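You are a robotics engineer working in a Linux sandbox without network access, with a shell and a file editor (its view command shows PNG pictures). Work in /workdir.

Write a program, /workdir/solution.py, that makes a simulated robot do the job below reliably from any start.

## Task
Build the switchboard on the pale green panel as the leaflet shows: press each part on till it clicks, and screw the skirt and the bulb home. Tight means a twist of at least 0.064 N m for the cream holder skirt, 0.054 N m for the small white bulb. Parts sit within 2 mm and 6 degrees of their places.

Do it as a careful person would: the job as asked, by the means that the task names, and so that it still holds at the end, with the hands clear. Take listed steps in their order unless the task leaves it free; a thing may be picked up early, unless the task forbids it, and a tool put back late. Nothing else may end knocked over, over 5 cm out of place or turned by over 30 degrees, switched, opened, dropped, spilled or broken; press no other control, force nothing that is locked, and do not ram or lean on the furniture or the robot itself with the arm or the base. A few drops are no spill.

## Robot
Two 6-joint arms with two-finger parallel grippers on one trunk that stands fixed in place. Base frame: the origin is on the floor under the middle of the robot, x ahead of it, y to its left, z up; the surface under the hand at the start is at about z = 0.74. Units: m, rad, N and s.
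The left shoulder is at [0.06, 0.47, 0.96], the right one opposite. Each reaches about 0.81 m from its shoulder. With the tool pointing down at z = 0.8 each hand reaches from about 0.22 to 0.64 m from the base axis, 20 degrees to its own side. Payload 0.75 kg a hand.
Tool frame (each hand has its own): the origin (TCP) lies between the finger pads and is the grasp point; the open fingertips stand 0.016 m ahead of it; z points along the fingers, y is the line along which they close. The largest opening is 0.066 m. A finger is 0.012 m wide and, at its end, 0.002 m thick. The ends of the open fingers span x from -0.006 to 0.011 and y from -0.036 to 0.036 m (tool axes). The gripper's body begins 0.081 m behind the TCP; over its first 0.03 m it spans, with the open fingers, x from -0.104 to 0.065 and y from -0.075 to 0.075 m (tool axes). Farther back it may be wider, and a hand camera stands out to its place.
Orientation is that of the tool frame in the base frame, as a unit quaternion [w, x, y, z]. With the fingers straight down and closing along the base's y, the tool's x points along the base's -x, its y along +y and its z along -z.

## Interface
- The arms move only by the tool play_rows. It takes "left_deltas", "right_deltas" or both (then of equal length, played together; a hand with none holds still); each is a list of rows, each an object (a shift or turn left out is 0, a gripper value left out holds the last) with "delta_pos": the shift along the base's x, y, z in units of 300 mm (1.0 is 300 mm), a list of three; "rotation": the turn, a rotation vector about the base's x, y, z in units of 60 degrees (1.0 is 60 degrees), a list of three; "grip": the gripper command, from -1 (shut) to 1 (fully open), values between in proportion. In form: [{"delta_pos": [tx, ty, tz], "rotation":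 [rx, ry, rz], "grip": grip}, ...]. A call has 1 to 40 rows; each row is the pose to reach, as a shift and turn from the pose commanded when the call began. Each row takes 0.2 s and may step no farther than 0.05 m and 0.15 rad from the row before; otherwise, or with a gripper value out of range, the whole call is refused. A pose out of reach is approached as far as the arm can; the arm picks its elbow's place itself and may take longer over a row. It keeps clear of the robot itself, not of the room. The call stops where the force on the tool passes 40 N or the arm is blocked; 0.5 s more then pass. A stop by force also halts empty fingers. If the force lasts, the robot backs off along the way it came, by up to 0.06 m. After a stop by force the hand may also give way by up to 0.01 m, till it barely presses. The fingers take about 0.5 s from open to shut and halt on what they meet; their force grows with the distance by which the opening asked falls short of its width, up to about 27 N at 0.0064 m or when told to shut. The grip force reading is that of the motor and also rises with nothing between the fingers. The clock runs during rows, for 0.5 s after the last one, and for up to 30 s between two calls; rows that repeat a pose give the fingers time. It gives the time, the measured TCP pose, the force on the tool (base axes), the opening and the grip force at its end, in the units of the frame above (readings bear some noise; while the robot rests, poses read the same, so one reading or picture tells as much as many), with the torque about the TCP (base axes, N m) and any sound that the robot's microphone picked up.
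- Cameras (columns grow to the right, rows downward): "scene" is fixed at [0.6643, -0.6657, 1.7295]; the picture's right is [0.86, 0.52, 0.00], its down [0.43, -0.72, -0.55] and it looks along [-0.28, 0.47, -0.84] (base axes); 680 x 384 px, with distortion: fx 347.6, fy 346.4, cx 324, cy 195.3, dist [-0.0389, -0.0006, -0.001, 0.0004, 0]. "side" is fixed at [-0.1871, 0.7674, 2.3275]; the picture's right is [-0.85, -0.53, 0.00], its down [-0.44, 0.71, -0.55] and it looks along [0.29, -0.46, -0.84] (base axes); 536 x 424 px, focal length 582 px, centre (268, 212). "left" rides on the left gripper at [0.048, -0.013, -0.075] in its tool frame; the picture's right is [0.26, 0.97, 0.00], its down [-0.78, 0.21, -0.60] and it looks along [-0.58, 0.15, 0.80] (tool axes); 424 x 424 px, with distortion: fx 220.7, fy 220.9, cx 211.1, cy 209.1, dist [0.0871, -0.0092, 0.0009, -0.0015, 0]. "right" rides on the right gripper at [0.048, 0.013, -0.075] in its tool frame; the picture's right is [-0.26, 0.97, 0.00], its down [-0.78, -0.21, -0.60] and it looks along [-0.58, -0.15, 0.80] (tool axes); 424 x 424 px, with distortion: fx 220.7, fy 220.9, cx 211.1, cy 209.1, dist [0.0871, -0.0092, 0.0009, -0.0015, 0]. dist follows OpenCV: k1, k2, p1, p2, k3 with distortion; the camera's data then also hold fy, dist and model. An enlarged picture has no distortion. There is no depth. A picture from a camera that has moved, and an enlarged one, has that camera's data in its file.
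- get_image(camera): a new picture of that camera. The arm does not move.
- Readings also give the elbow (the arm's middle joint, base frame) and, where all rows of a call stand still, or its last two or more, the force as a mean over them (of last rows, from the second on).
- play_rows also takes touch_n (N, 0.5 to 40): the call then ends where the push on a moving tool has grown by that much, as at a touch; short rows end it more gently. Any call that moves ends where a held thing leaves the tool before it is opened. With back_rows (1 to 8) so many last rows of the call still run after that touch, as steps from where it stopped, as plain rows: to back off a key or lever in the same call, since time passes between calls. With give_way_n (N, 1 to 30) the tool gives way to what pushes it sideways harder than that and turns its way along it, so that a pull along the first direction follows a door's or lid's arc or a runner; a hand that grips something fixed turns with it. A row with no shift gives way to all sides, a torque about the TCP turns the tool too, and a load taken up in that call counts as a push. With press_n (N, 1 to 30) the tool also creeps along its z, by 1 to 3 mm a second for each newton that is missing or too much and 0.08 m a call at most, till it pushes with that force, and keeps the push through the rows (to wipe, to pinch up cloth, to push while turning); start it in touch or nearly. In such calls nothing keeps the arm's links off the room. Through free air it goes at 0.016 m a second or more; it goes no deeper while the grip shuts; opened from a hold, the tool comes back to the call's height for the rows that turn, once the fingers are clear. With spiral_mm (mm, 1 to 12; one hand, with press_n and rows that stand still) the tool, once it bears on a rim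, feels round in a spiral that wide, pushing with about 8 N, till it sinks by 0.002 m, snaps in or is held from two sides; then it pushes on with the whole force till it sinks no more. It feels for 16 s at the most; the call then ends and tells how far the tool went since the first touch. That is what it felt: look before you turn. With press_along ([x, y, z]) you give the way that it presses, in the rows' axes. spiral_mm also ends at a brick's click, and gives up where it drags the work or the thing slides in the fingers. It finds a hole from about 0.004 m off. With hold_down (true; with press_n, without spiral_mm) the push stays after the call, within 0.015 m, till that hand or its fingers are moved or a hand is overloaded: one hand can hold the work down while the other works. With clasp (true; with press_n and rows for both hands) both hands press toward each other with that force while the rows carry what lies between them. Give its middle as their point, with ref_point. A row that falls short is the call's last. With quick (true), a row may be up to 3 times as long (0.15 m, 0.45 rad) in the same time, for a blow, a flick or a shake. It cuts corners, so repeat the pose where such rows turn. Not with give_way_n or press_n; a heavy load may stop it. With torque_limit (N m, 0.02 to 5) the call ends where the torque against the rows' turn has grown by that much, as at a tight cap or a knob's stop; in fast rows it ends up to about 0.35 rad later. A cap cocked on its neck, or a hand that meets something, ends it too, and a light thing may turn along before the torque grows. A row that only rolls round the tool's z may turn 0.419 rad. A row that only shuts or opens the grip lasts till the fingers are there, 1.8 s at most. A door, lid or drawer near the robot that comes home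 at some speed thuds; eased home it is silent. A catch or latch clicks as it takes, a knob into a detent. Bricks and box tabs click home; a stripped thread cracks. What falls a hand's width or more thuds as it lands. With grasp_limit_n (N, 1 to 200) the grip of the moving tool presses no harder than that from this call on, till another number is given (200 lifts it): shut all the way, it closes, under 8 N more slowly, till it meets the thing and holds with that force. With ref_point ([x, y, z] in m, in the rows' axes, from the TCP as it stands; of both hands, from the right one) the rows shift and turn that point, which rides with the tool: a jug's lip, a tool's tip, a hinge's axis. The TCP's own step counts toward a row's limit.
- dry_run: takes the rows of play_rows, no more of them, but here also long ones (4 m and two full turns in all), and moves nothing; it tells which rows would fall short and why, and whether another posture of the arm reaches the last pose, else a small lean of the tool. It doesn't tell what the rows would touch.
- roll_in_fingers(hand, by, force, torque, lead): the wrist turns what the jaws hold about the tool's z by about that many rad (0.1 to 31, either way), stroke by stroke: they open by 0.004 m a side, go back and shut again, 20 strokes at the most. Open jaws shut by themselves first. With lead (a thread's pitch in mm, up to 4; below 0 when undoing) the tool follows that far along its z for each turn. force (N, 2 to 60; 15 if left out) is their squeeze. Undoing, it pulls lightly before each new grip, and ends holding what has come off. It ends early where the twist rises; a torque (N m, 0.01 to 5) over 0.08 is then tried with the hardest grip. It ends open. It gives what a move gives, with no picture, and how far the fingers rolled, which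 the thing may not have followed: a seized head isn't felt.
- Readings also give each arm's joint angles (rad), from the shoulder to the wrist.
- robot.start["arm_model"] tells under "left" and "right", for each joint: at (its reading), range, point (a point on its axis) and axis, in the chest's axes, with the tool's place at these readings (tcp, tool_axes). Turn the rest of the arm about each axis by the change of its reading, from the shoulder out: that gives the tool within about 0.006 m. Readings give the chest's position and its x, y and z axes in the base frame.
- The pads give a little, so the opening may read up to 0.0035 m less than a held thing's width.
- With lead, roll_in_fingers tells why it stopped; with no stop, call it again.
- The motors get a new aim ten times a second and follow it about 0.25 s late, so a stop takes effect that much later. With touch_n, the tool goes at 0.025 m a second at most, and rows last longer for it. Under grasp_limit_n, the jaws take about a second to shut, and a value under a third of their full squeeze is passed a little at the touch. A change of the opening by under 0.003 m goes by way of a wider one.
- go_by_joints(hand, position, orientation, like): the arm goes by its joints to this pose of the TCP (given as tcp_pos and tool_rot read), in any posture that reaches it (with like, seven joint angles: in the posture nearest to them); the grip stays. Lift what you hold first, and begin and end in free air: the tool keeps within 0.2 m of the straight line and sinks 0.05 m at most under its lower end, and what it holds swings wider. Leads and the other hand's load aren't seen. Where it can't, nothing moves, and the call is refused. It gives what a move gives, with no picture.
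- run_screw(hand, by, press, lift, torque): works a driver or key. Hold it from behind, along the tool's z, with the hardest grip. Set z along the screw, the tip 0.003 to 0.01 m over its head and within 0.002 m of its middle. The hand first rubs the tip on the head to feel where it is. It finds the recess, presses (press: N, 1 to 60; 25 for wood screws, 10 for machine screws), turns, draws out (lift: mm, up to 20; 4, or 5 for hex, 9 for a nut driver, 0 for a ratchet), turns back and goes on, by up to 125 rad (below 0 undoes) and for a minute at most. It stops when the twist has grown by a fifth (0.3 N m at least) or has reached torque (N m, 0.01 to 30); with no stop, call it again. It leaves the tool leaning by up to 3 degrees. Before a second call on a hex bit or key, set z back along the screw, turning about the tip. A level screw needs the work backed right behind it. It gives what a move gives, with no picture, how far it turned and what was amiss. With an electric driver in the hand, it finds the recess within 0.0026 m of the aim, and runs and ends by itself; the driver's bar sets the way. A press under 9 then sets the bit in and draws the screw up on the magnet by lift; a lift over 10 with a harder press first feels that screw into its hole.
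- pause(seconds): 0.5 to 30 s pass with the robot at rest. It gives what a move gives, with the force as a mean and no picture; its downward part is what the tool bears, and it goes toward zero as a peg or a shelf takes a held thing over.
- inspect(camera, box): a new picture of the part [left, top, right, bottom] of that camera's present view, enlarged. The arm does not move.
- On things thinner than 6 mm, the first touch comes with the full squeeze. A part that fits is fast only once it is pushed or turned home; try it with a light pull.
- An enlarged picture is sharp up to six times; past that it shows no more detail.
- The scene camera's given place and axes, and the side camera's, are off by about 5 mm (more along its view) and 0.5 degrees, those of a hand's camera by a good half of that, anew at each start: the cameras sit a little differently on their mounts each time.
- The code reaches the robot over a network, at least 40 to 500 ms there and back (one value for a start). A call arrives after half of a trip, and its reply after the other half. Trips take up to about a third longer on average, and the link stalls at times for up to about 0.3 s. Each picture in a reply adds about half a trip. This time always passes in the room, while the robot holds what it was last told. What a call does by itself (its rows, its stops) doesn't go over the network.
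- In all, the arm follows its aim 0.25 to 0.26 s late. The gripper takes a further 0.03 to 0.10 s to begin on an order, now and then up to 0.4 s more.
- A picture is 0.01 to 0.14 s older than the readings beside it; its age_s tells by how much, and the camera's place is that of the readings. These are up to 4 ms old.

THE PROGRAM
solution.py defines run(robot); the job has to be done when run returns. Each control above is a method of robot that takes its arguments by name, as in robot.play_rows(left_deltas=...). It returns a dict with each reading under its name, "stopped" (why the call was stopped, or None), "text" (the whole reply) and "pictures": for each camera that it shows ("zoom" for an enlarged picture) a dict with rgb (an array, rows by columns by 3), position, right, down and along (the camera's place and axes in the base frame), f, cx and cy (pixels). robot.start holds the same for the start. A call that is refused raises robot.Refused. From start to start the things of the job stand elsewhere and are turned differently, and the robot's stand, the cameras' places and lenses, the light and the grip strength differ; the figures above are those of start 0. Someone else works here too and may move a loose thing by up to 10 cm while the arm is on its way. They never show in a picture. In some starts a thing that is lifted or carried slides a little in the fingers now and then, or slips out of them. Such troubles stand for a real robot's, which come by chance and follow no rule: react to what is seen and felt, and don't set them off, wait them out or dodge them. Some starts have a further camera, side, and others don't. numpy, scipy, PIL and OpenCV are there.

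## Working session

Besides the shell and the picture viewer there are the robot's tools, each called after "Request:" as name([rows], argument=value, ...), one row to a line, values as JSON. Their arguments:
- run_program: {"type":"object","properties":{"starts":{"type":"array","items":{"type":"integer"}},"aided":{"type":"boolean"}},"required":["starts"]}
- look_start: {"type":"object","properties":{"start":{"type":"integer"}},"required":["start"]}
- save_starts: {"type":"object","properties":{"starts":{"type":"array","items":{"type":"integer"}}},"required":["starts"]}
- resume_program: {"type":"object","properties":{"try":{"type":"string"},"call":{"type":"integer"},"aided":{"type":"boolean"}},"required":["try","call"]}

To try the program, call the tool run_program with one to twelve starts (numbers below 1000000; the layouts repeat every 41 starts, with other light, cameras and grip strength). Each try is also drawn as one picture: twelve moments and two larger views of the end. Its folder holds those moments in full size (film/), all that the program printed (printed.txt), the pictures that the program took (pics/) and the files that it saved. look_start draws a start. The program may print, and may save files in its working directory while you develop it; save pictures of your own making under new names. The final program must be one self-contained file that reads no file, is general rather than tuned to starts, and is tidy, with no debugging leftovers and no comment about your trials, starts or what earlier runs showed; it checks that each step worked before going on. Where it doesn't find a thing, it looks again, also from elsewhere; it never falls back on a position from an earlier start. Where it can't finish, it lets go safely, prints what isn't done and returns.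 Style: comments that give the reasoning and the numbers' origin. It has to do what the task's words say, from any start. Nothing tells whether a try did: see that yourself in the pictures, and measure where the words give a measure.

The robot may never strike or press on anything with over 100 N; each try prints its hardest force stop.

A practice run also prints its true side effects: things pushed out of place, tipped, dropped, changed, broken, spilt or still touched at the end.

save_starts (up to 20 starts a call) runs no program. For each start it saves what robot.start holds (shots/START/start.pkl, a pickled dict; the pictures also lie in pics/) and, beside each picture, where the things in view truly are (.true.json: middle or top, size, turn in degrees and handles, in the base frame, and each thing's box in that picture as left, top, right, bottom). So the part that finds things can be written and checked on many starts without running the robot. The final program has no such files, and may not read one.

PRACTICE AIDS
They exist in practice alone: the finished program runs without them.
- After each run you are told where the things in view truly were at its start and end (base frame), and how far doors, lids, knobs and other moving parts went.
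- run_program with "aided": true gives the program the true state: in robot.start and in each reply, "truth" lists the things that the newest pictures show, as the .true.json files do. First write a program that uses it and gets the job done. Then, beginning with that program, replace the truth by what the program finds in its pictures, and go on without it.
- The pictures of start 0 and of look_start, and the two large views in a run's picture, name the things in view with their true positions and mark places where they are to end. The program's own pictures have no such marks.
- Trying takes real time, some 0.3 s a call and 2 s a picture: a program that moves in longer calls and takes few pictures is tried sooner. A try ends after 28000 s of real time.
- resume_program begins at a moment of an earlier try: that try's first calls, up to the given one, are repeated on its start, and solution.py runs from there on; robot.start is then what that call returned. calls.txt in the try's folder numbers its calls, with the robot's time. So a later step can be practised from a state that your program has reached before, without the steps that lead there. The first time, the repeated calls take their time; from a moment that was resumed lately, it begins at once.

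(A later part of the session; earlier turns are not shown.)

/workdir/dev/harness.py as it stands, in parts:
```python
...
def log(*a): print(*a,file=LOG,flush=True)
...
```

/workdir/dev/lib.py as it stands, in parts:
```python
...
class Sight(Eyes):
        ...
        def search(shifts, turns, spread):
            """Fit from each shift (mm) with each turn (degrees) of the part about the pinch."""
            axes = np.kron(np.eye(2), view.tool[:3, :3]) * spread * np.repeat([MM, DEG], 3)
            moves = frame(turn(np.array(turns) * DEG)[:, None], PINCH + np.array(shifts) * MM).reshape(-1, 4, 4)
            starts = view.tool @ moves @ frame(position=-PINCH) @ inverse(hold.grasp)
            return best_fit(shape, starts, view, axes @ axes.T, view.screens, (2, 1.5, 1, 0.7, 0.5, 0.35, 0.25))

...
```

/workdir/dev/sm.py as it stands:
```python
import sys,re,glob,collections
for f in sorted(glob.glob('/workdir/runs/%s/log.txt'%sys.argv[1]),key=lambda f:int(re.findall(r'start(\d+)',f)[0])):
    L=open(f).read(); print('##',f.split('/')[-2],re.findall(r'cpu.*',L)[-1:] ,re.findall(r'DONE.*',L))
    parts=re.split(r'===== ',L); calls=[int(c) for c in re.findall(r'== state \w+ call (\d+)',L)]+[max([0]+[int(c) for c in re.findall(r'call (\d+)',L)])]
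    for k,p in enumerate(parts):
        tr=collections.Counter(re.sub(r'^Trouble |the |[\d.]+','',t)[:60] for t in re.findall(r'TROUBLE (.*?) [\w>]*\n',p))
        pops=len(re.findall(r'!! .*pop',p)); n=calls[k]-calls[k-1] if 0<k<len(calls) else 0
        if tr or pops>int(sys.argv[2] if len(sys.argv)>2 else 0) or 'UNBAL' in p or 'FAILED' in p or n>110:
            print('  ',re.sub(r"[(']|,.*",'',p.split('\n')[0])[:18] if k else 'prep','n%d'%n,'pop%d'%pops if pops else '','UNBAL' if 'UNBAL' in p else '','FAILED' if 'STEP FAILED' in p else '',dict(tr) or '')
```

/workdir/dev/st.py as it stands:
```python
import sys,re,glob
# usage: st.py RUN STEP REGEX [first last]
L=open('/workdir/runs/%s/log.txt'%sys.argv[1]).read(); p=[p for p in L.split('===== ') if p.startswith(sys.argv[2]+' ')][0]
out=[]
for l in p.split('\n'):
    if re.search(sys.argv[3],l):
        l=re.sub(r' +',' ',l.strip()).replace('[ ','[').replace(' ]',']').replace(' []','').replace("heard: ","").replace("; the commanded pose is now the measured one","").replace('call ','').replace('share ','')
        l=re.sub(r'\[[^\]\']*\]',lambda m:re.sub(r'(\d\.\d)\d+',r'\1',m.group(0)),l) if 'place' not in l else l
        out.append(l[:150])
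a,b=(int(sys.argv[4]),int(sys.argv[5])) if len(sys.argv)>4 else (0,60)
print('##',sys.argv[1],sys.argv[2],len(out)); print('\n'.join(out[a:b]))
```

Request:
run_program(starts=[77,78,79,80,84,85,86,90,92,98,109,114])

```text
start 77: the program ran to its end; ended at 2027 s after 1083 calls; force stops 0; side effects: none; picture: runs/030_start77/film.png
truly, at the start (base frame, m): black circuit breaker middle [0.566, 0.262, 0.77], turned 86.0 degrees; white fuse base middle [0.587, 0.167, 0.758], turned -107.0 degrees; white fuse carrier middle [0.64, 0.316, 0.753], turned 127.0 degrees; brown fuse base middle [0.295, 0.547, 0.749], turned 78.0 degrees; brown fuse carrier middle [0.625, 0.415, 0.751], turned -15.0 degrees; cream light switch middle [0.355, 0.456, 0.761], turned -62.0 degrees; cream light switch middle [0.435, 0.561, 0.752], turned 135.0 degrees; cream light switch middle [0.339, 0.36, 0.761], turned -118.0 degrees; rubber cable bush middle [0.45, 0.367, 0.757], turned -89.0 degrees; rubber cable bush middle [0.409, 0.452, 0.757], turned -9.0 degrees; pilot lamp body middle [0.568, 0.488, 0.761], turned -176.0 degrees; red lamp lens middle [0.525, 0.512, 0.748], turned -28.0 degrees; grey fan regulator middle [0.499, -0.392, 0.757], turned -169.0 degrees; black regulator knob middle [0.28, -0.084, 0.748], turned -124.0 degrees; outlet contact base middle [0.337, -0.366, 0.755], turned -84.0 degrees; white outlet cover middle [0.401, -0.297, 0.755], turned 111.0 degrees
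truly, at the end (base frame, m): black circuit breaker middle [0.487, 0.174, 0.785], turned -90.0 degrees; white fuse base middle [0.487, 0.126, 0.773], turned -90.0 degrees; white fuse carrier middle [0.486, 0.126, 0.785], turned 90.0 degrees; brown fuse base middle [0.487, 0.082, 0.773], turned -90.0 degrees; brown fuse carrier middle [0.486, 0.082, 0.785], turned 90.0 degrees; cream light switch middle [0.409, 0.14, 0.775], turned -90.0 degrees; cream light switch middle [0.409, 0.102, 0.775], turned -90.0 degrees; cream light switch middle [0.409, 0.178, 0.775], turned 90.0 degrees; rubber cable bush middle [0.364, 0.159, 0.772], turned -61.0 degrees; rubber cable bush middle [0.364, 0.119, 0.772], turned -12.0 degrees; pilot lamp body middle [0.494, 0.047, 0.776], turned 114.0 degrees; red lamp lens middle [0.494, 0.047, 0.789], turned 15.0 degrees; grey fan regulator middle [0.403, 0.049, 0.78], turned 90.0 degrees; black regulator knob middle [0.403, 0.049, 0.795], turned -61.0 degrees; outlet contact base middle [0.402, -0.02, 0.773], turned 90.0 degrees; white outlet cover middle [0.402, -0.02, 0.782], turned -90.0 degrees
DONE [] {}

start 78: the program ran to its end; ended at 1913 s after 1082 calls; force stops 0; side effects: none; picture: runs/030_start78/film.png
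truly, at the start (base frame, m): black circuit breaker middle [0.371, 0.35, 0.77], turned 81.0 degrees; white fuse base middle [0.299, 0.405, 0.749], turned -20.0 degrees; white fuse carrier middle [0.483, 0.415, 0.753], turned -122.0 degrees; brown fuse base middle [0.296, 0.304, 0.749], turned 9.0 degrees; brown fuse carrier middle [0.341, 0.465, 0.753], turned -99.0 degrees; cream light switch middle [0.621, 0.249, 0.752], turned 177.0 degrees; cream light switch middle [0.373, 0.193, 0.761], turned 127.0 degrees; cream light switch middle [0.512, 0.301, 0.761], turned -95.0 degrees; rubber cable bush middle [0.71, 0.283, 0.748], turned -88.0 degrees; rubber cable bush middle [0.631, 0.061, 0.748], turned -41.0 degrees; pilot lamp body middle [0.581, 0.121, 0.761], turned 79.0 degrees; red lamp lens middle [0.585, 0.392, 0.757], turned -177.0 degrees; grey fan regulator middle [0.601, -0.31, 0.766], turned -120.0 degrees; black regulator knob middle [0.343, -0.523, 0.748], turned -99.0 degrees; outlet contact base middle [0.424, -0.296, 0.759], turned 174.0 degrees; white outlet cover middle [0.609, -0.388, 0.754], turned 123.0 degrees
truly, at the end (base frame, m): black circuit breaker middle [0.488, 0.074, 0.785], turned -90.0 degrees; white fuse base middle [0.488, 0.026, 0.773], turned 90.0 degrees; white fuse carrier middle [0.489, 0.026, 0.785], turned 91.0 degrees; brown fuse base middle [0.488, -0.018, 0.773], turned 90.0 degrees; brown fuse carrier middle [0.488, -0.018, 0.785], turned -90.0 degrees; cream light switch middle [0.41, 0.002, 0.775], turned 90.0 degrees; cream light switch middle [0.41, 0.078, 0.775], turned -90.0 degrees; cream light switch middle [0.41, 0.04, 0.775], turned 90.0 degrees; rubber cable bush middle [0.365, 0.019, 0.772],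 turned -58.0 degrees; rubber cable bush middle [0.365, 0.059, 0.772], turned -151.0 degrees; pilot lamp body middle [0.495, -0.053, 0.776], turned 147.0 degrees; red lamp lens middle [0.495, -0.053, 0.789], turned 55.0 degrees; grey fan regulator middle [0.404, -0.051, 0.78], turned 90.0 degrees; black regulator knob middle [0.404, -0.051, 0.795], turned 106.0 degrees; outlet contact base middle [0.404, -0.12, 0.773], turned -90.0 degrees; white outlet cover middle [0.404, -0.12, 0.782], turned -90.0 degrees
DONE [] {}

start 79: the program ran to its end; ended at 2043 s after 1017 calls; force stops 0; side effects: none; picture: runs/030_start79/film.png
truly, at the start (base frame, m): black circuit breaker middle [0.37, 0.325, 0.77], turned -41.0 degrees; white fuse base middle [0.592, 0.058, 0.758], turned -65.0 degrees; white fuse carrier middle [0.299, 0.495, 0.753], turned 161.0 degrees; brown fuse base middle [0.544, 0.475, 0.758], turned -124.0 degrees; brown fuse carrier middle [0.599, 0.158, 0.762], turned 126.0 degrees; cream light switch middle [0.625, 0.409, 0.757], turned -131.0 degrees; cream light switch middle [0.315, 0.57, 0.752], turned 146.0 degrees; cream light switch middle [0.338, 0.252, 0.761], turned -146.0 degrees; rubber cable bush middle [0.48, 0.303, 0.757], turned 66.0 degrees; rubber cable bush middle [0.449, 0.232, 0.757], turned 118.0 degrees; pilot lamp body middle [0.538, 0.56, 0.752], turned 96.0 degrees; red lamp lens middle [0.456, 0.564, 0.748], turned -75.0 degrees; grey fan regulator middle [0.52, -0.317, 0.766], turned 1.0 degrees; black regulator knob middle [0.332, -0.158, 0.757], turned -44.0 degrees; outlet contact base middle [0.602, -0.112, 0.759], turned 60.0 degrees; white outlet cover middle [0.406, -0.419, 0.746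], turned -114.0 degrees
truly, at the end (base frame, m): black circuit breaker middle [0.489, 0.175, 0.785], turned 90.0 degrees; white fuse base middle [0.488, 0.127, 0.773], turned -89.0 degrees; white fuse carrier middle [0.488, 0.127, 0.784], turned -90.0 degrees; brown fuse base middle [0.488, 0.083, 0.773], turned 90.0 degrees; brown fuse carrier middle [0.488, 0.083, 0.784], turned 90.0 degrees; cream light switch middle [0.41, 0.141, 0.775], turned 90.0 degrees; cream light switch middle [0.41, 0.103, 0.775], turned 90.0 degrees; cream light switch middle [0.411, 0.179, 0.775], turned -90.0 degrees; rubber cable bush middle [0.365, 0.12, 0.772], turned -51.0 degrees; rubber cable bush middle [0.366, 0.16, 0.772], turned 152.0 degrees; pilot lamp body middle [0.495, 0.048, 0.776], turned -149.0 degrees; red lamp lens middle [0.495, 0.048, 0.789], turned -28.0 degrees; grey fan regulator middle [0.404, 0.05, 0.78], turned 180.0 degrees; black regulator knob middle [0.404, 0.05, 0.795], turned 144.0 degrees; outlet contact base middle [0.404, -0.019, 0.773], turned 90.0 degrees; white outlet cover middle [0.404, -0.019, 0.782], turned 91.0 degrees
DONE [] {}

start 80: the program ran to its end; ended at 2106 s after 1064 calls; force stops 0; side effects: none; picture: runs/030_start80/film.png
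truly, at the start (base frame, m): black circuit breaker middle [0.449, 0.173, 0.77], turned -118.0 degrees; white fuse base middle [0.609, 0.114, 0.758], turned 103.0 degrees; white fuse carrier middle [0.509, 0.356, 0.762], turned -33.0 degrees; brown fuse base middle [0.529, 0.266, 0.758], turned -36.0 degrees; brown fuse carrier middle [0.508, 0.455, 0.753], turned -3.0 degrees; cream light switch middle [0.614, 0.224, 0.759], turned 100.0 degrees; cream light switch middle [0.31, 0.435, 0.752], turned -114.0 degrees; cream light switch middle [0.279, 0.321, 0.752], turned -16.0 degrees; rubber cable bush middle [0.296, 0.206, 0.748], turned 42.0 degrees; rubber cable bush middle [0.624, -0.011, 0.748], turned 121.0 degrees; pilot lamp body middle [0.391, 0.248, 0.761], turned 10.0 degrees; red lamp lens middle [0.555, 0.361, 0.757], turned 129.0 degrees; grey fan regulator middle [0.571, -0.226, 0.766], turned 158.0 degrees; black regulator knob middle [0.372, -0.501, 0.748], turned 37.0 degrees; outlet contact base middle [0.283, -0.486, 0.75], turned -25.0 degrees; white outlet cover middle [0.502, -0.385, 0.755], turned 129.0 degrees
truly, at the end (base frame, m): black circuit breaker middle [0.489, 0.074, 0.785], turned 90.0 degrees; white fuse base middle [0.489, 0.026, 0.773], turned -90.0 degrees; white fuse carrier middle [0.489, 0.026, 0.785], turned 90.0 degrees; brown fuse base middle [0.489, -0.018, 0.773], turned 90.0 degrees; brown fuse carrier middle [0.489, -0.018, 0.784], turned 90.0 degrees; cream light switch middle [0.411, 0.078, 0.775], turned 90.0 degrees; cream light switch middle [0.411, 0.002, 0.775], turned 90.0 degrees; cream light switch middle [0.411, 0.04, 0.775], turned 90.0 degrees; rubber cable bush middle [0.366, 0.059, 0.772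], turned -17.0 degrees; rubber cable bush middle [0.366, 0.019, 0.772], turned -9.0 degrees; pilot lamp body middle [0.496, -0.053, 0.776], turned -70.0 degrees; red lamp lens middle [0.496, -0.053, 0.789], turned 5.0 degrees; grey fan regulator middle [0.405, -0.051, 0.78], turned -90.0 degrees; black regulator knob middle [0.405, -0.051, 0.795], turned -39.0 degrees; outlet contact base middle [0.405, -0.12, 0.773], turned 90.0 degrees; white outlet cover middle [0.405, -0.12, 0.782], turned -90.0 degrees
DONE [] {}

start 84: the program ran to its end; ended at 1942 s after 1110 calls; force stops 0; side effects: none; picture: runs/030_start84/film.png
truly, at the start (base frame, m): black circuit breaker middle [0.554, 0.108, 0.77], turned 147.0 degrees; white fuse base middle [0.45, 0.099, 0.758], turned -64.0 degrees; white fuse carrier middle [0.556, 0.309, 0.758], turned 176.0 degrees; brown fuse base middle [0.621, 0.272, 0.758], turned -143.0 degrees; brown fuse carrier middle [0.35, 0.208, 0.753], turned -12.0 degrees; cream light switch middle [0.346, -0.142, 0.752], turned 177.0 degrees; cream light switch middle [0.619, -0.038, 0.761], turned 47.0 degrees; cream light switch middle [0.353, 0.275, 0.758], turned 143.0 degrees; rubber cable bush middle [0.348, 0.331, 0.748], turned 100.0 degrees; rubber cable bush middle [0.348, -0.018, 0.746], turned 108.0 degrees; pilot lamp body middle [0.614, 0.19, 0.761], turned 73.0 degrees; red lamp lens middle [0.419, 0.228, 0.757], turned 165.0 degrees; grey fan regulator middle [0.528, -0.486, 0.766], turned -62.0 degrees; black regulator knob middle [0.622, -0.232, 0.757], turned -9.0 degrees; outlet contact base middle [0.389, -0.428, 0.759], turned 135.0 degrees; white outlet cover middle [0.778, -0.442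, 0.746], turned 126.0 degrees
truly, at the end (base frame, m): black circuit breaker middle [0.537, -0.026, 0.785], turned -90.0 degrees; white fuse base middle [0.537, -0.074, 0.773], turned 90.0 degrees; white fuse carrier middle [0.536, -0.074, 0.784], turned 90.0 degrees; brown fuse base middle [0.537, -0.118, 0.773], turned -90.0 degrees; brown fuse carrier middle [0.536, -0.118, 0.784], turned -90.0 degrees; cream light switch middle [0.459, -0.06, 0.775], turned 90.0 degrees; cream light switch middle [0.459, -0.022, 0.775], turned 90.0 degrees; cream light switch middle [0.459, -0.098, 0.775], turned -90.0 degrees; rubber cable bush middle [0.414, -0.081, 0.772], turned -104.0 degrees; rubber cable bush middle [0.414, -0.041, 0.772], turned 39.0 degrees; pilot lamp body middle [0.544, -0.153, 0.776], turned -148.0 degrees; red lamp lens middle [0.544, -0.153, 0.789], turned -1.0 degrees; grey fan regulator middle [0.453, -0.151, 0.78], turned -180.0 degrees; black regulator knob middle [0.453, -0.151, 0.795], turned 20.0 degrees; outlet contact base middle [0.453, -0.22, 0.773], turned 90.0 degrees; white outlet cover middle [0.453, -0.22, 0.782], turned -90.0 degrees
DONE [] {}

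start 85: the program ran to its end; ended at 1875 s after 1084 calls; force stops 0; side effects: none; picture: runs/030_start85/film.png
truly, at the start (base frame, m): black circuit breaker middle [0.511, 0.171, 0.77], turned -57.0 degrees; white fuse base middle [0.377, 0.355, 0.749], turned -21.0 degrees; white fuse carrier middle [0.492, 0.277, 0.762], turned 60.0 degrees; brown fuse base middle [0.435, 0.242, 0.758], turned -178.0 degrees; brown fuse carrier middle [0.483, 0.361, 0.753], turned -82.0 degrees; cream light switch middle [0.3, -0.181, 0.757], turned -93.0 degrees; cream light switch middle [0.356, 0.177, 0.761], turned 113.0 degrees; cream light switch middle [0.623, 0.034, 0.757], turned -107.0 degrees; rubber cable bush middle [0.515, 0.062, 0.757], turned 116.0 degrees; rubber cable bush middle [0.518, -0.276, 0.757], turned -12.0 degrees; pilot lamp body middle [0.651, 0.161, 0.752], turned 104.0 degrees; red lamp lens middle [0.287, 0.009, 0.748], turned 125.0 degrees; grey fan regulator middle [0.617, -0.341, 0.763], turned -21.0 degrees; black regulator knob middle [0.457, -0.384, 0.757], turned 118.0 degrees; outlet contact base middle [0.341, -0.481, 0.759], turned 89.0 degrees; white outlet cover middle [0.307, -0.232, 0.753], turned 89.0 degrees
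truly, at the end (base frame, m): black circuit breaker middle [0.486, -0.027, 0.785], turned -90.0 degrees; white fuse base middle [0.486, -0.075, 0.773], turned -90.0 degrees; white fuse carrier middle [0.486, -0.075, 0.785], turned -90.0 degrees; brown fuse base middle [0.486, -0.119, 0.773], turned 90.0 degrees; brown fuse carrier middle [0.486, -0.119, 0.785], turned 90.0 degrees; cream light switch middle [0.408, -0.061, 0.775], turned -90.0 degrees; cream light switch middle [0.408, -0.099, 0.775], turned -90.0 degrees; cream light switch middle [0.409, -0.023, 0.775], turned -90.0 degrees; rubber cable bush middle [0.363, -0.042, 0.772], turned 102.0 degrees; pilot lamp body middle [0.493, -0.154, 0.776], turned 74.0 degrees; red lamp lens middle [0.493, -0.154, 0.789], turned -146.0 degrees; grey fan regulator middle [0.402, -0.152, 0.78], turned 180.0 degrees; black regulator knob middle [0.402, -0.152, 0.795], turned -131.0 degrees; outlet contact base middle [0.402, -0.221, 0.773], turned -90.0 degrees; white outlet cover middle [0.402, -0.221, 0.782], turned 90.0 degrees; lamp holder base middle [0.486, -0.213, 0.782], turned 134.0 degrees
DONE [] {}

start 86: the program ran to its end; ended at 1907 s after 1036 calls; force stops 0; side effects: none; picture: runs/030_start86/film.png
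truly, at the start (base frame, m): black circuit breaker middle [0.52, 0.201, 0.77], turned -153.0 degrees; white fuse base middle [0.379, 0.017, 0.758], turned -33.0 degrees; white fuse carrier middle [0.474, 0.043, 0.762], turned -140.0 degrees; brown fuse base middle [0.403, 0.3, 0.749], turned -92.0 degrees; brown fuse carrier middle [0.414, 0.111, 0.762], turned 81.0 degrees; cream light switch middle [0.316, 0.263, 0.752], turned 95.0 degrees; cream light switch middle [0.332, 0.133, 0.761], turned 35.0 degrees; cream light switch middle [0.533, 0.112, 0.761], turned 107.0 degrees; rubber cable bush middle [0.303, -0.13, 0.746], turned -95.0 degrees; rubber cable bush middle [0.623, -0.144, 0.748], turned -57.0 degrees; pilot lamp body middle [0.622, 0.173, 0.752], turned 131.0 degrees; red lamp lens middle [0.556, 0.037, 0.757], turned 150.0 degrees; grey fan regulator middle [0.477, -0.533, 0.766], turned -110.0 degrees; black regulator knob middle [0.348, -0.652, 0.748], turned -173.0 degrees; outlet contact base middle [0.589, -0.496, 0.759], turned 89.0 degrees; white outlet cover middle [0.446, -0.606, 0.752], turned 104.0 degrees
truly, at the end (base frame, m): black circuit breaker middle [0.489, -0.074, 0.785], turned -90.0 degrees; white fuse base middle [0.489, -0.122, 0.773], turned -90.0 degrees; white fuse carrier middle [0.489, -0.122, 0.784], turned -90.0 degrees; brown fuse base middle [0.489, -0.166, 0.773], turned 90.0 degrees; brown fuse carrier middle [0.489, -0.166, 0.784], turned -90.0 degrees; cream light switch middle [0.411, -0.146, 0.775], turned 90.0 degrees; cream light switch middle [0.411, -0.108, 0.775], turned 91.0 degrees; cream light switch middle [0.411, -0.07, 0.775], turned 90.0 degrees; rubber cable bush middle [0.366, -0.089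, 0.772], turned 61.0 degrees; rubber cable bush middle [0.366, -0.129, 0.772], turned 144.0 degrees; pilot lamp body middle [0.496, -0.201, 0.776], turned 113.0 degrees; red lamp lens middle [0.496, -0.201, 0.789], turned 12.0 degrees; grey fan regulator middle [0.405, -0.199, 0.78], turned -90.0 degrees; black regulator knob middle [0.405, -0.199, 0.795], turned -152.0 degrees; outlet contact base middle [0.405, -0.268, 0.773], turned -90.0 degrees; white outlet cover middle [0.405, -0.268, 0.782], turned -91.0 degrees
DONE [] {}

start 90: the program ran to its end; ended at 1821 s after 1016 calls; force stops 0; side effects: none; picture: runs/030_start90/film.png
truly, at the start (base frame, m): black circuit breaker middle [0.467, 0.372, 0.77], turned -26.0 degrees; white fuse base middle [0.665, 0.373, 0.756], turned -108.0 degrees; white fuse carrier middle [0.345, 0.439, 0.753], turned 135.0 degrees; brown fuse base middle [0.56, 0.393, 0.758], turned -60.0 degrees; brown fuse carrier middle [0.571, 0.314, 0.762], turned -164.0 degrees; cream light switch middle [0.389, 0.179, 0.761], turned -13.0 degrees; cream light switch middle [0.635, 0.263, 0.761], turned -101.0 degrees; cream light switch middle [0.444, 0.245, 0.761], turned -65.0 degrees; rubber cable bush middle [0.366, 0.116, 0.757], turned -170.0 degrees; rubber cable bush middle [0.443, 0.436, 0.748], turned -172.0 degrees; pilot lamp body middle [0.668, 0.161, 0.752], turned -59.0 degrees; red lamp lens middle [0.351, 0.264, 0.748], turned -11.0 degrees; grey fan regulator middle [0.647, -0.191, 0.766], turned -15.0 degrees; black regulator knob middle [0.347, -0.176, 0.748], turned 155.0 degrees; outlet contact base middle [0.569, -0.209, 0.759], turned 44.0 degrees; white outlet cover middle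 [0.545, -0.409, 0.755], turned 178.0 degrees
truly, at the end (base frame, m): black circuit breaker middle [0.537, 0.074, 0.785], turned 90.0 degrees; white fuse base middle [0.537, 0.026, 0.773], turned -90.0 degrees; white fuse carrier middle [0.537, 0.026, 0.785], turned -90.0 degrees; brown fuse base middle [0.537, -0.018, 0.773], turned -90.0 degrees; brown fuse carrier middle [0.537, -0.018, 0.785], turned -90.0 degrees; cream light switch middle [0.459, 0.078, 0.775], turned 90.0 degrees; cream light switch middle [0.459, 0.002, 0.775], turned -90.0 degrees; cream light switch middle [0.459, 0.04, 0.775], turned 90.0 degrees; rubber cable bush middle [0.414, 0.059, 0.772], turned 56.0 degrees; rubber cable bush middle [0.414, 0.019, 0.772], turned 0.0 degrees; pilot lamp body middle [0.544, -0.053, 0.776], turned -1.0 degrees; red lamp lens middle [0.544, -0.053, 0.789], turned 18.0 degrees; grey fan regulator middle [0.453, -0.051, 0.78], turned 90.0 degrees; black regulator knob middle [0.453, -0.051, 0.795], turned 16.0 degrees; outlet contact base middle [0.453, -0.12, 0.773], turned -90.0 degrees; white outlet cover middle [0.453, -0.12, 0.782], turned -91.0 degrees
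DONE [] {}

start 92: the program ran to its end; ended at 1949 s after 1099 calls; force stops 0; side effects: none; picture: runs/030_start92/film.png
truly, at the start (base frame, m): black circuit breaker middle [0.625, 0.087, 0.765], turned -2.0 degrees; white fuse base middle [0.317, 0.196, 0.758], turned 66.0 degrees; white fuse carrier middle [0.532, 0.099, 0.762], turned 27.0 degrees; brown fuse base middle [0.581, 0.016, 0.758], turned -64.0 degrees; brown fuse carrier middle [0.567, 0.174, 0.762], turned -156.0 degrees; cream light switch middle [0.297, 0.044, 0.757], turned -102.0 degrees; cream light switch middle [0.298, 0.311, 0.757], turned -115.0 degrees; cream light switch middle [0.474, 0.365, 0.752], turned -82.0 degrees; rubber cable bush middle [0.3, 0.107, 0.746], turned 94.0 degrees; rubber cable bush middle [0.565, 0.308, 0.757], turned -131.0 degrees; pilot lamp body middle [0.714, 0.272, 0.752], turned -102.0 degrees; red lamp lens middle [0.308, 0.393, 0.748], turned 114.0 degrees; grey fan regulator middle [0.61, -0.162, 0.765], turned 61.0 degrees; black regulator knob middle [0.336, -0.382, 0.757], turned -166.0 degrees; outlet contact base middle [0.333, -0.476, 0.759], turned -35.0 degrees; white outlet cover middle [0.48, -0.359, 0.755], turned -115.0 degrees
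truly, at the end (base frame, m): black circuit breaker middle [0.487, 0.024, 0.785], turned 90.0 degrees; white fuse base middle [0.487, -0.024, 0.773], turned -90.0 degrees; white fuse carrier middle [0.486, -0.024, 0.784], turned -90.0 degrees; brown fuse base middle [0.487, -0.068, 0.773], turned -90.0 degrees; brown fuse carrier middle [0.486, -0.068, 0.784], turned -90.0 degrees; cream light switch middle [0.409, 0.028, 0.775], turned 90.0 degrees; cream light switch middle [0.409, -0.01, 0.775], turned 90.0 degrees; cream light switch middle [0.409, -0.048, 0.775], turned 90.0 degrees; rubber cable bush middle [0.364, 0.009, 0.772], turned -123.0 degrees; rubber cable bush middle [0.364, -0.031, 0.772], turned -163.0 degrees; pilot lamp body middle [0.494, -0.103, 0.776], turned 26.0 degrees; red lamp lens middle [0.494, -0.103, 0.789], turned -80.0 degrees; grey fan regulator middle [0.403, -0.101, 0.78], turned 90.0 degrees; black regulator knob middle [0.403, -0.101, 0.795], turned -138.0 degrees; outlet contact base middle [0.403, -0.17, 0.773], turned -90.0 degrees; white outlet cover middle [0.403, -0.17, 0.782], turned 90.0 degrees
DONE [] {}

start 98: the program ran to its end; ended at 1894 s after 986 calls; force stops 0; side effects: none; picture: runs/030_start98/film.png
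truly, at the start (base frame, m): black circuit breaker middle [0.581, 0.083, 0.77], turned 140.0 degrees; white fuse base middle [0.685, 0.33, 0.749], turned -169.0 degrees; white fuse carrier middle [0.339, 0.287, 0.762], turned 121.0 degrees; brown fuse base middle [0.476, 0.459, 0.749], turned -153.0 degrees; brown fuse carrier middle [0.574, 0.352, 0.762], turned 41.0 degrees; cream light switch middle [0.293, 0.205, 0.752], turned 9.0 degrees; cream light switch middle [0.461, 0.358, 0.761], turned 36.0 degrees; cream light switch middle [0.355, 0.414, 0.757], turned 0.0 degrees; rubber cable bush middle [0.496, 0.184, 0.757], turned 51.0 degrees; rubber cable bush middle [0.564, 0.303, 0.757], turned -83.0 degrees; pilot lamp body middle [0.528, 0.336, 0.761], turned 109.0 degrees; red lamp lens middle [0.386, 0.361, 0.757], turned 44.0 degrees; grey fan regulator middle [0.597, -0.288, 0.766], turned 147.0 degrees; black regulator knob middle [0.306, -0.383, 0.753], turned -5.0 degrees; outlet contact base middle [0.412, -0.47, 0.755], turned 25.0 degrees; white outlet cover middle [0.529, -0.417, 0.755], turned 36.0 degrees
truly, at the end (base frame, m): black circuit breaker middle [0.489, 0.075, 0.785], turned -90.0 degrees; white fuse base middle [0.489, 0.027, 0.773], turned 90.0 degrees; white fuse carrier middle [0.489, 0.027, 0.784], turned -90.0 degrees; brown fuse base middle [0.489, -0.017, 0.773], turned -90.0 degrees; brown fuse carrier middle [0.488, -0.017, 0.785], turned -90.0 degrees; cream light switch middle [0.411, 0.079, 0.775], turned 90.0 degrees; cream light switch middle [0.411, 0.041, 0.775], turned -90.0 degrees; cream light switch middle [0.411, 0.003, 0.775], turned -90.0 degrees; rubber cable bush middle [0.366, 0.06, 0.772],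 turned 157.0 degrees; rubber cable bush middle [0.366, 0.02, 0.772], turned 44.0 degrees; pilot lamp body middle [0.496, -0.052, 0.776], turned 15.0 degrees; red lamp lens middle [0.496, -0.052, 0.789], turned -119.0 degrees; grey fan regulator middle [0.405, -0.05, 0.78], turned -90.0 degrees; black regulator knob middle [0.405, -0.05, 0.795], turned -173.0 degrees; outlet contact base middle [0.405, -0.119, 0.773], turned 91.0 degrees; white outlet cover middle [0.405, -0.119, 0.782], turned -90.0 degrees
DONE [] {}

start 109: the program ran to its end; ended at 3401 s after 1966 calls; force stops 0; side effects: sw skirt is still touched; picture: runs/030_start109/film.png
truly, at the start (base frame, m): black circuit breaker middle [0.64, 0.271, 0.761], turned 41.0 degrees; white fuse base middle [0.554, 0.383, 0.758], turned 81.0 degrees; white fuse carrier middle [0.341, 0.451, 0.753], turned -111.0 degrees; brown fuse base middle [0.597, -0.001, 0.758], turned -124.0 degrees; brown fuse carrier middle [0.295, 0.3, 0.753], turned 22.0 degrees; cream light switch middle [0.612, 0.075, 0.759], turned 54.0 degrees; cream light switch middle [0.452, 0.27, 0.761], turned -83.0 degrees; cream light switch middle [0.388, 0.192, 0.761], turned 39.0 degrees; rubber cable bush middle [0.544, 0.167, 0.757], turned 126.0 degrees; rubber cable bush middle [0.509, 0.135, 0.757], turned 115.0 degrees; pilot lamp body middle [0.405, 0.437, 0.752], turned -111.0 degrees; red lamp lens middle [0.485, 0.362, 0.757], turned 80.0 degrees; grey fan regulator middle [0.332, -0.351, 0.766], turned -172.0 degrees; black regulator knob middle [0.623, -0.232, 0.752], turned -106.0 degrees; outlet contact base middle [0.508, -0.345, 0.759], turned 106.0 degrees; white outlet cover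 middle [0.588, -0.374, 0.755], turned -61.0 degrees
truly, at the end (base frame, m): black circuit breaker middle [0.489, 0.076, 0.785], turned 90.0 degrees; white fuse base middle [0.489, 0.028, 0.773], turned -89.0 degrees; white fuse carrier middle [0.489, 0.028, 0.784], turned 91.0 degrees; brown fuse base middle [0.489, -0.016, 0.773], turned -90.0 degrees; brown fuse carrier middle [0.489, -0.016, 0.784], turned 90.0 degrees; cream light switch middle [0.411, 0.08, 0.775], turned 90.0 degrees; cream light switch middle [0.411, 0.042, 0.775], turned -90.0 degrees; cream light switch middle [0.411, 0.004, 0.775], turned -90.0 degrees; rubber cable bush middle [0.366, 0.021, 0.772], turned 91.0 degrees; rubber cable bush middle [0.366, 0.061, 0.772], turned 90.0 degrees; pilot lamp body middle [0.496, -0.051, 0.776], turned 71.0 degrees; red lamp lens middle [0.496, -0.051, 0.789], turned 62.0 degrees; grey fan regulator middle [0.496, -0.425, 0.766], turned 1.0 degrees; outlet contact base middle [0.405, -0.118, 0.773], turned -90.0 degrees; white outlet cover middle [0.589, -0.374, 0.755], turned -61.0 degrees; lamp holder base middle [0.489, -0.11, 0.782], turned -112.0 degrees
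FAILED [12] SystemError('dev time cap')

start 114: the program ran to its end; ended at 2373 s after 1461 calls; force stops 1, the hardest at 40 N; side effects: none; picture: runs/030_start114/film.png
truly, at the start (base frame, m): black circuit breaker middle [0.317, 0.157, 0.77], turned 89.0 degrees; white fuse base middle [0.66, 0.314, 0.749], turned -81.0 degrees; white fuse carrier middle [0.294, 0.318, 0.757], turned -87.0 degrees; brown fuse base middle [0.652, 0.235, 0.749], turned 4.0 degrees; brown fuse carrier middle [0.304, 0.453, 0.753], turned 0.0 degrees; cream light switch middle [0.509, 0.352, 0.761], turned 162.0 degrees; cream light switch middle [0.418, 0.475, 0.752], turned 149.0 degrees; cream light switch middle [0.293, 0.107, 0.752], turned -2.0 degrees; rubber cable bush middle [0.572, 0.384, 0.757], turned 107.0 degrees; rubber cable bush middle [0.277, 0.403, 0.748], turned -57.0 degrees; pilot lamp body middle [0.566, 0.134, 0.761], turned -96.0 degrees; red lamp lens middle [0.524, 0.411, 0.748], turned -154.0 degrees; grey fan regulator middle [0.335, -0.427, 0.766], turned 83.0 degrees; black regulator knob middle [0.398, -0.306, 0.757], turned 28.0 degrees; outlet contact base middle [0.611, -0.221, 0.758], turned 37.0 degrees; white outlet cover middle [0.455, -0.267, 0.755], turned 180.0 degrees
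truly, at the end (base frame, m): black circuit breaker middle [0.488, 0.075, 0.785], turned -90.0 degrees; white fuse base middle [0.488, 0.027, 0.773], turned -89.0 degrees; white fuse carrier middle [0.488, 0.027, 0.784], turned 91.0 degrees; brown fuse base middle [0.488, -0.017, 0.773], turned 90.0 degrees; brown fuse carrier middle [0.488, -0.017, 0.784], turned 90.0 degrees; cream light switch middle [0.41, 0.041, 0.775], turned -90.0 degrees; cream light switch middle [0.41, 0.003, 0.775], turned -90.0 degrees; cream light switch middle [0.41, 0.079, 0.775], turned -90.0 degrees; rubber cable bush middle [0.365, 0.06, 0.772], turned 72.0 degrees; rubber cable bush middle [0.365, 0.02, 0.772], turned 61.0 degrees; pilot lamp body middle [0.495, -0.052, 0.776], turned -32.0 degrees; red lamp lens middle [0.495, -0.052, 0.789], turned 35.0 degrees; grey fan regulator middle [0.404, -0.05, 0.78], turned 90.0 degrees; black regulator knob middle [0.404, -0.05, 0.795], turned 111.0 degrees; outlet contact base middle [0.404, -0.119, 0.773], turned 90.0 degrees; white outlet cover middle [0.404, -0.119, 0.782], turned 89.0 degrees
DONE [] {'bush 1': 1, 'lamp body': 1}
```

```bash
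cd /workdir && python3 dev/sm.py '030_*' 1 | cut -c1-260; python3 dev/st.py 030_start109 12 '!!|pull|TROUB|MEND|UNBAL|seated|relaxed|near|place' 0 50| cut -c1-160
```

```text
## 030_start77 ['cpu 168 real 1913 rss 766'] ['DONE [] {}']
   8 bush n45    {'bush is not in fingers as it should be': 1}
   16 skirt n149 pop2   
   18 bulb n203 pop2   {'fingers have missed their place on bulb': 1}
## 030_start78 ['cpu 145 real 1822 rss 683'] ['DONE [] {}']
   0 breaker n51    {'breaker does not go into its seat': 1}
   1 white base n56    {'white base has slid in fingers': 1}
   13 lens n75 pop2   
   16 skirt n131 pop1   
   18 bulb n121 pop1   
## 030_start79 ['cpu 136 real 1873 rss 711'] ['DONE [] {}']
   7 switch n80 pop1   {'switch has come out again': 1}
   12 knob n57    {'knob is not where it was': 1}
   13 lens n74 pop3   
   16 skirt n114 pop1   
   18 bulb n161 pop2   
## 030_start80 ['cpu 177 real 1929 rss 694'] ['DONE [] {}']
   6 switch n39    {'switch is not where it was': 1}
   9 bush n75    {'Stuck no grasp takes bush': 1}
   11 lamp body n123    {'lamp body is not to be found': 1}
   14 holder n51    {'holder does not go into its seat': 1}
   18 bulb n126 pop1   
## 030_start84 ['cpu 164 real 1826 rss 758'] ['DONE [] {}']
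   18 bulb n122 pop1   
## 030_start85 ['cpu 146 real 1805 rss 776'] ['DONE [] {}']
   5 switch n54    {'switch has slid in fingers': 1}
   16 skirt n140 pop2   
   18 bulb n144 pop1   
## 030_start86 ['cpu 175 real 1825 rss 784'] ['DONE [] {}']
   7 switch n64    {'switch is not where it was': 1}
   8 bush n62    {'bush does not go into its seat': 1}
   18 bulb n148 pop1   
## 030_start90 ['cpu 143 real 1763 rss 692'] ['DONE [] {}']
   1 white base n54    {'white base is not in fingers': 1}
   16 skirt n119 pop1   
   18 bulb n129 pop1   
## 030_start92 ['cpu 162 real 1845 rss 699'] ['DONE [] {}']
   5 switch n44    {'switch is not where it was': 1}
   16 skirt n144 pop2   
   18 bulb n141 pop1   
## 030_start98 ['cpu 139 real 1823 rss 783'] ['DONE [] {}']
   0 breaker n57    {'stopped in row  (left hand): held thing left tool; commanded': 1}
   10 regulator n54    {'stopped in row  (right hand): held thing left tool; commande': 1}
   14 holder n46    {'holder does not go into its seat': 1}
   18 bulb n118 pop1   
## 030_start109 ['cpu 525 real 3002 rss 684'] []
   1 white base n150 pop1 UNBAL  
   3 white carrier n221  UNBAL  
   4 brown carrier n101 pop1   {'brown carrier has come out again': 1}
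   12 knob n803 pop1  FAILED {'knob does not click': 1, 'knob is not to be found': 10}
   16 skirt n121 pop2   {'skirt does not go down onto its thread': 1}
## 030_start114 ['cpu 161 real 2248 rss 714'] ["DONE [] {'bush 1': 1, 'lamp body': 1}"]
   1 white base n54    {'stopped in row  (left hand): held thing left tool; commanded': 1}
   3 white carrier n102 pop1   {'white carrier has come out again': 1}
   8 bush n186 pop1 UNBAL  
   13 lens n221 pop9 UNBAL  
   16 skirt n140 pop1   {'skirt does not go down onto its thread': 1}
   18 bulb n136 pop1   
## 030_start109 12 23
place: direct inf via 16.3 (13.9) drop 0 [0.46 -0.42 0.76] up 0.0
place: direct 9.1 via 7.4 (6.6) drop 0 [0.39 -0.22 0.75] up 1.0
near [-0.4 0.1 18.1] [0.1 0.1 0.1] [-1.9 -3.3 4.4] 23.1
relaxed [-1.0 0.4 3.2] [0.0 0.2 -0.1] [-1.9 -2.1 5.9] 23.1
204_seated 0.67 [-0.5 -0.3 1.1] [-0.8 2.3 0.0]
!! DEAF
!! 969 secure>push_home>steer ['']
206_seated 0.70 [-0.5 0.4 0.1] [0.5 0.5 -0.2]
208_seated 0.66 [-0.6 0.0 0.1] [0.3 2.4 -0.0]
!! 1005 secure>press_again>grip_gently>open_to ['pop']
pull 1.820610038902215 [1.5 1.5 12.1] [11.4 15.4 -6.4] False
TROUBLE Trouble the knob does not click secure>press_again>try_pull
place: direct inf via 6.6 (6.6) drop 0 [0.49 -0.42 0.75] up 1.0
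TROUBLE Trouble the knob is not to be found fetch>locate
TROUBLE Trouble the knob is not to be found fetch>locate
TROUBLE Trouble the knob is not to be found fetch>locate
TROUBLE Trouble the knob is not to be found fetch>locate
TROUBLE Trouble the knob is not to be found fetch>locate
TROUBLE Trouble the knob is not to be found fetch>locate
TROUBLE Trouble the knob is not to be found fetch>locate
TROUBLE Trouble the knob is not to be found fetch>locate
TROUBLE Trouble the knob is not to be found fetch>locate
TROUBLE Trouble the knob is not to be found fetch>locate
```

View /workdir/runs/030_start85/film.png

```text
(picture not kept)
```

```bash
cd /workdir && python3 dev/st.py 030_start79 7 '!!|pull|TROUB|seated|relaxed|in\d|F\d|mouth' 0 16| cut -c1-160; python3 dev/st.py 028_start45 1 '!!|pull|TROUB|seated|relaxed|in\d|F\d|mouth' 0 16| cut -c1-160; ls runs/030_start85/ | grep ov_ | tail -3; ls runs/030_start85/film; python3 dev/st.py 030_start85 8 '!!|seated|TROUB'; python3 dev/st.py 030_start85 9 '!!|seated|TROUB'; python3 dev/st.py 030_start114 13 '!!|MEND|TROUB|UNB' 0 70 | cut -c1-70 | tr '\n' ';'; python3 dev/st.py 030_start109 1 '!!|MEND|TROUB|UNB|pull' 0 70 | cut -c1-70 | tr '\n' ';';  python3 dev/st.py 030_start109 3 '!!|MEND|TROUB|UNB|pull' 0 70 | cut -c1-70 | tr '\n' ';'; grep -h "passed its limit" runs/030_start114/log.txt | cut -c1-200
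```

```text
## 030_start79 7 35
mouth [0.0 -0.0 6.5] [-0.2 0.0 -0.0] [-3. 3.5 3.4] 22.8
in0 [-0.4 0.9 3.2] [0.1 0.1 0.0] [-6.6 8. 3.6] 22.8
in0 [-0.3 0.5 1.8] [0.1 0.1 0.0] [-6.7 7.1 5.8] 22.8
F3 [0.2 -0.4 -0.2] [-0.1 -0.1 -0.0] [2.9 -3. 6.8]
F6 [0. -0.1 -1.1] [-0.1 -0. -0.0] [-4.2 5.6 7.7]
F9 [0.1 -0.0 -1.2] [0. -0.1 0.] [-3.5 3.5 15.3]
F12 [0.1 -0.0 -1.3] [0. -0.1 0.] [-2. -0.4 19.2]
F15 [0.1 -0.0 -1.3] [0. -0.1 0.] [1.7 -3.5 22.4]
F18 [0.0 0.0 -1.3] [0. -0.1 0.] [-6. 7.1 22.4]
relaxed [-0.3 0.4 0.6] [0.2 0.0 0.0] [3.3 -1.8 4.1] 22.8
085_seated 0.81 [-0.3 0.1 0.5] [0.4 -0.1 -0.0]
F3 [-0.2 0.3 -0.6] [0.1 0.1 0.0] [-6. 7. 7.5]
F6 [-0.1 0.3 -0.8] [0.2 -0. 0.0] [-3.2 3.7 11.8]
F9 [-0.1 0.3 -0.9] [0.2 -0. 0.0] [0.5 -0.5 15.6]
F12 [-0.2 0.3 -0.9] [0.2 0.1 0.0] [-6.2 7. 16.8]
F15 [-0.0 0.3 -1.0] [0.2 -0. -0.1] [2.4 -1.4 22.1]
## 028_start45 1 35
mouth [0.0 -0.6 5.4] [0.0 -0.2 0.0] [-8.6 -8.2 3.] 25.9
in0 [0.1 0.4 2.2] [0.0 -0.0 0.0] [-18.9 -15.2 2.4] 25.9
F3 [0.0 -0.1 -0.2] [0.1 0.1 -0.1] [-10.2 -9.6 8.]
F6 [-0.5 -0.7 -0.9] [-0. 0.2 -0.] [-9.5 -9.6 9.4]
F9 [-0.4 -0.7 -1.0] [-0. 0.2 -0.] [-4.5 -5.8 14.6]
F12 [-0.4 -0.7 -1.0] [-0. 0.2 -0.] [0.3 -0.4 18.5]
F15 [-0.3 -0.8 -1.0] [-0. 0.2 -0.] [3.5 3.2 21.7]
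F18 [-0.3 -0.8 -1.0] [-0. 0.2 -0.] [2.6 1.4 25.]
relaxed [-1.3 -0.3 1.2] [-0.0 0.4 0.0] [-2.3 -2.8 0.5] 25.9
028_seated 0.73 [-0.3 0.1 0.2] [0.3 0.2 -0.0]
F3 [-0.9 -1.1 -5.1] [-0.2 0.4 -0.0] [-5. -3.9 3.5]
F6 [-2.9 -2.6 -10.8] [-0.5 0.7 0.0] [6.1 4.4 7.5]
F9 [-2.7 -2.6 -11.0] [-0.5 0.6 0.0] [-7.4 -6.2 18.5]
F12 [-2.6 -2.6 -11.1] [-0.4 0.6 0.0] [5.5 5.9 24.6]
F15 [-2.5 -2.6 -11.1] [-0.4 0.6 0.1] [-4.9 -3.3 25.5]
F18 [-2.3 -2.5 -11.2] [-0.4 0.5 0.1] [9.5 7.7 29.8]
ov_297_seated.jpg
ov_298_panel.jpg
ov_299_seated.jpg
00_0s.png
01_66s.png
02_112s.png
03_182s.png
04_286s.png
05_452s.png
06_626s.png
07_908s.png
08_1063s.png
09_1313s.png
10_1538s.png
11_1875s.png
## 030_start85 8 5
!! 492 fetch>press_on>press ['snap']
!! 493 fetch>press_on>press>relax ['pop']
128_seated 0.70 [-0.1 0.2 -0.2] [-0.2 0.2 0.0]
!! 504 secure>mend>push_home>press ['snap']
130_seated 0.71 [-0.3 0.2 0.2] [0.2 0.3 0.0]
## 030_start85 9 2
!! 532 fetch>press_on>press ['snap']
140_seated 0.66 [0.3 0.2 0.0] [0.5 -0.2 0.]
## 030_start114 13 33;!! DEAF;!! 852 secure>push_home>steer [''];!! 854 secure>push_home>press ['pop'];!! 871 secure>press_again>press ['snap'];!! 881 secure>press_again>grip_gently>open_to ['pop'];!! 882 secure>press_again>press ['snap'];MEND 1 lamp body;!! 899 secure>mend>press_again>let_go>open_to ['pop'];MEND 2 lens;MEND 2 lamp body;!! 924 secure>mend>press_again>press ['snap'];MEND 1 lens;!! 935 secure>mend>push_home>press ['pop'];MEND 2 lamp body;!! 948 secure>mend>press_again>grip_gently>open_to ['snap'];MEND 1 lens;!! 968 secure>mend>push_home>press ['pop'];MEND 2 lamp body;!! 982 secure>mend>press_again>press ['snap'];MEND 1 lens;!! 991 secure>mend>push_home>steer ['pop'];MEND 2 lamp body;!! 1006 secure>mend>press_again>grip_gently>open_to ['pop'];!! 1007 secure>mend>press_again>press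 ['snap'];MEND 2 lens;!! 1018 secure>mend>push_home>steer ['snap'];!! 1019 secure>mend>push_home>open_to ['pop'];MEND 2 lamp body;!! 1027 secure>mend>press_again>grip_gently>open_to ['pop'];!! 1028 secure>mend>press_again>press ['snap'];MEND 2 lens;!! 1037 secure>mend>push_home>steer ['snap'];UNBALANCED 1;## 030_start109 1 11;!! DEAF;!! 176 fetch>press_on>press [''];!! 208 secure>press_again>grip_gently>open_to ['pop'];!! 210 secure>press_again>press ['snap'];MEND 1 white base;MEND 1 white base;MEND 1 white base;MEND 1 breaker;MEND 1 white base;MEND 1 white base;UNBALANCED 1;## 030_start109 3 14;!! 363 fetch>press_on>press ['snap'];MEND 1 white base;MEND 1 white carrier;MEND 1 white base;MEND 1 white carrier;MEND 1 white base;MEND 1 white carrier;MEND 1 brown base;MEND 1 breaker;MEND 1 white base;MEND 1 white carrier;MEND 1 white base;MEND 1 white carrier;UNBALANCED 1;  !! call 294 secure>push_home>press ['stopped in row 2 (left hand): the force on the tool passed its limit at 40 N (the readings are from after the stop); the commanded pose is now the mea']
```

```bash
cd /workdir && python3 - <<'E'
import re,glob
for f in sorted(glob.glob('runs/0[23][0-9]_*/log.txt')):
    if int(f[5:8])<23: continue
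    for p in open(f).read().split('===== ')[1:]:
        if 'DEAF' in p: continue
        k=int(p.split()[0])
        if k in (16,18): continue
        # tips pressed to F21 without click before any MEND
        head=p.split('MEND')[0]
        if re.search(r'tips.*\n(?:\s+F\d+.*\n)*?\s+F21',head) and not re.search(r'secure>push_home\S* \[.heard: snap',head):
            ev=[re.sub(r'\s+',' ',l)[:70] for l in p.split('\n') if re.search(r'!!|TROUB|seated|pull|MEND|UNBAL',l)]
            ev=[re.sub(r'!! call \d+ |heard: |\d+_|share ','',e) for e in ev]
            print(f[5:16],p.split('\n')[0][:22],' | '.join(ev[:7]))
E
```

```text
025_start31 9 ('bush', 'bush 2')  seated 0.75 [0.21 0.05 0.15] [-0.65 0.09 0.01] |  seated 0.76 [ 0.08 0.22 -0.26] [ 0.41 0.71 -0.01] |  TROUBLE Trouble the bush does not click secure>press_again |  seated 0.76 [-0.34 -0.19 -1.58] [ 0.14 0.61 -0.02] |  seated 0.71 [-0.19 -0.2 -1.32] [-1.06 -0.49 -0. ] |  TROUBLE Trouble the bush does not click secure>press_again |  seated 0.72 [-0.07 -0.23 -1.22] [-0.73 0.03 0. ]
027_start8/ 3 ('white carrier', 'w  seated 0.43 [-0.1 -0.04 -0.4 ] [-0.04 0.14 0.04] |  seated 0.32 [0.11 0.15 0.71] [-1.45 -0.53 0.5 ] |  TROUBLE Trouble the fingers have met something secure>press_again>com |  seated 0.35 [ 0.15 -0.01 -1.12] [-1.19 1.81 1.11] |  seated 0.21 [-0.08 -0.07 1.9 ] [ 0.64 -1. 0.72] |  TROUBLE Missing the white carrier is not in its seat as it should be  |  seated 0.21 [-0.04 -0.16 4.41] [ 1.12 -0.1 0.03]
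028_start42 14 ('holder', 'holder'  seated 0.37 [-0.62 -0.8 -2.34] [-2.23 0.95 0.04] |  seated 0.76 [-0.37 -0.24 0.73] [ 0.3 0.2 -0.09] |  secure>press_again>grip_gently>open_to ['snap'] |  seated 0.76 [-0.51 -0.38 0.38] [ 0.21 -0.02 -0.1 ]
028_start45 1 ('white base', 'whit  seated 0.73 [-0.37 0.18 0.27] [ 0.33 0.24 -0.02] |  seated 0.77 [-0.03 0.03 0.73] [-1.11 -0.25 0.21] |  TROUBLE Trouble the white base does not click secure>press_again |  fetch>set_down>bring>travel ['pop'] |  fetch>press_on>line_up>bring>travel ['stopped in row 1 (r |  TROUBLE Trouble stopped in row 1 (right hand): the held thing left th |  TROUBLE Trouble the seat is not to be made out fetch>press_on>line_up
029_start65 4 ('brown carrier', 'b  seated 0.82 [-0.41 -0.37 0.25] [-0.12 -0.59 -0.35] |  seated 0.71 [ 0.18 -0.28 3.75] [ 1.1 -1.11 -0.28] |  secure>press_again>try_pull>move ['pop'] |  pull 3.919303505643734 [ 0.53 0.58 11.06] [19.3 25.5 -7.4] False |  TROUBLE Trouble the brown carrier does not click secure>press_again>t |  fetch>press_on>press ['snap'] |  seated 0.67 [ 0.28 -0.26 4.24] [ 1.09 -0.98 0.08]
029_start73 12 ('knob', 'regulator  TROUBLE Trouble the knob does not go into its seat fetch>press_on |  recover>lift_clear>move ['snap, pop'] |  seated 0.65 [-0.41 -0.39 0.2 ] [-1.39 1.64 -0.01] |  seated 0.65 [-0.6 0.39 1.83] [ 1.05 1.43 -0.02] |  pull 1.4448250050349554 [-0.56 -0.64 8.86] [-0.7 -0.8 -8.9] False |  TROUBLE Trouble the knob does not click secure>press_again>try_pull |  fetch>set_down>let_go>open_to ['stopped in row 1 (right h
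030_start79 7 ('switch', 'switch 3  seated 0.81 [-0.31 0.16 0.55] [ 0.4 -0.12 -0.09] |  seated 0.80 [0.19 0.09 1.07] [-0.38 0.43 -0.18] |  secure>press_again>try_pull>move ['pop'] |  TROUBLE Trouble the switch has come out again secure>press_again>try_ |  fetch>press_on>press ['snap'] |  seated 0.80 [-0.27 0.09 0.78] [ 0.47 -0.16 0.17]
```

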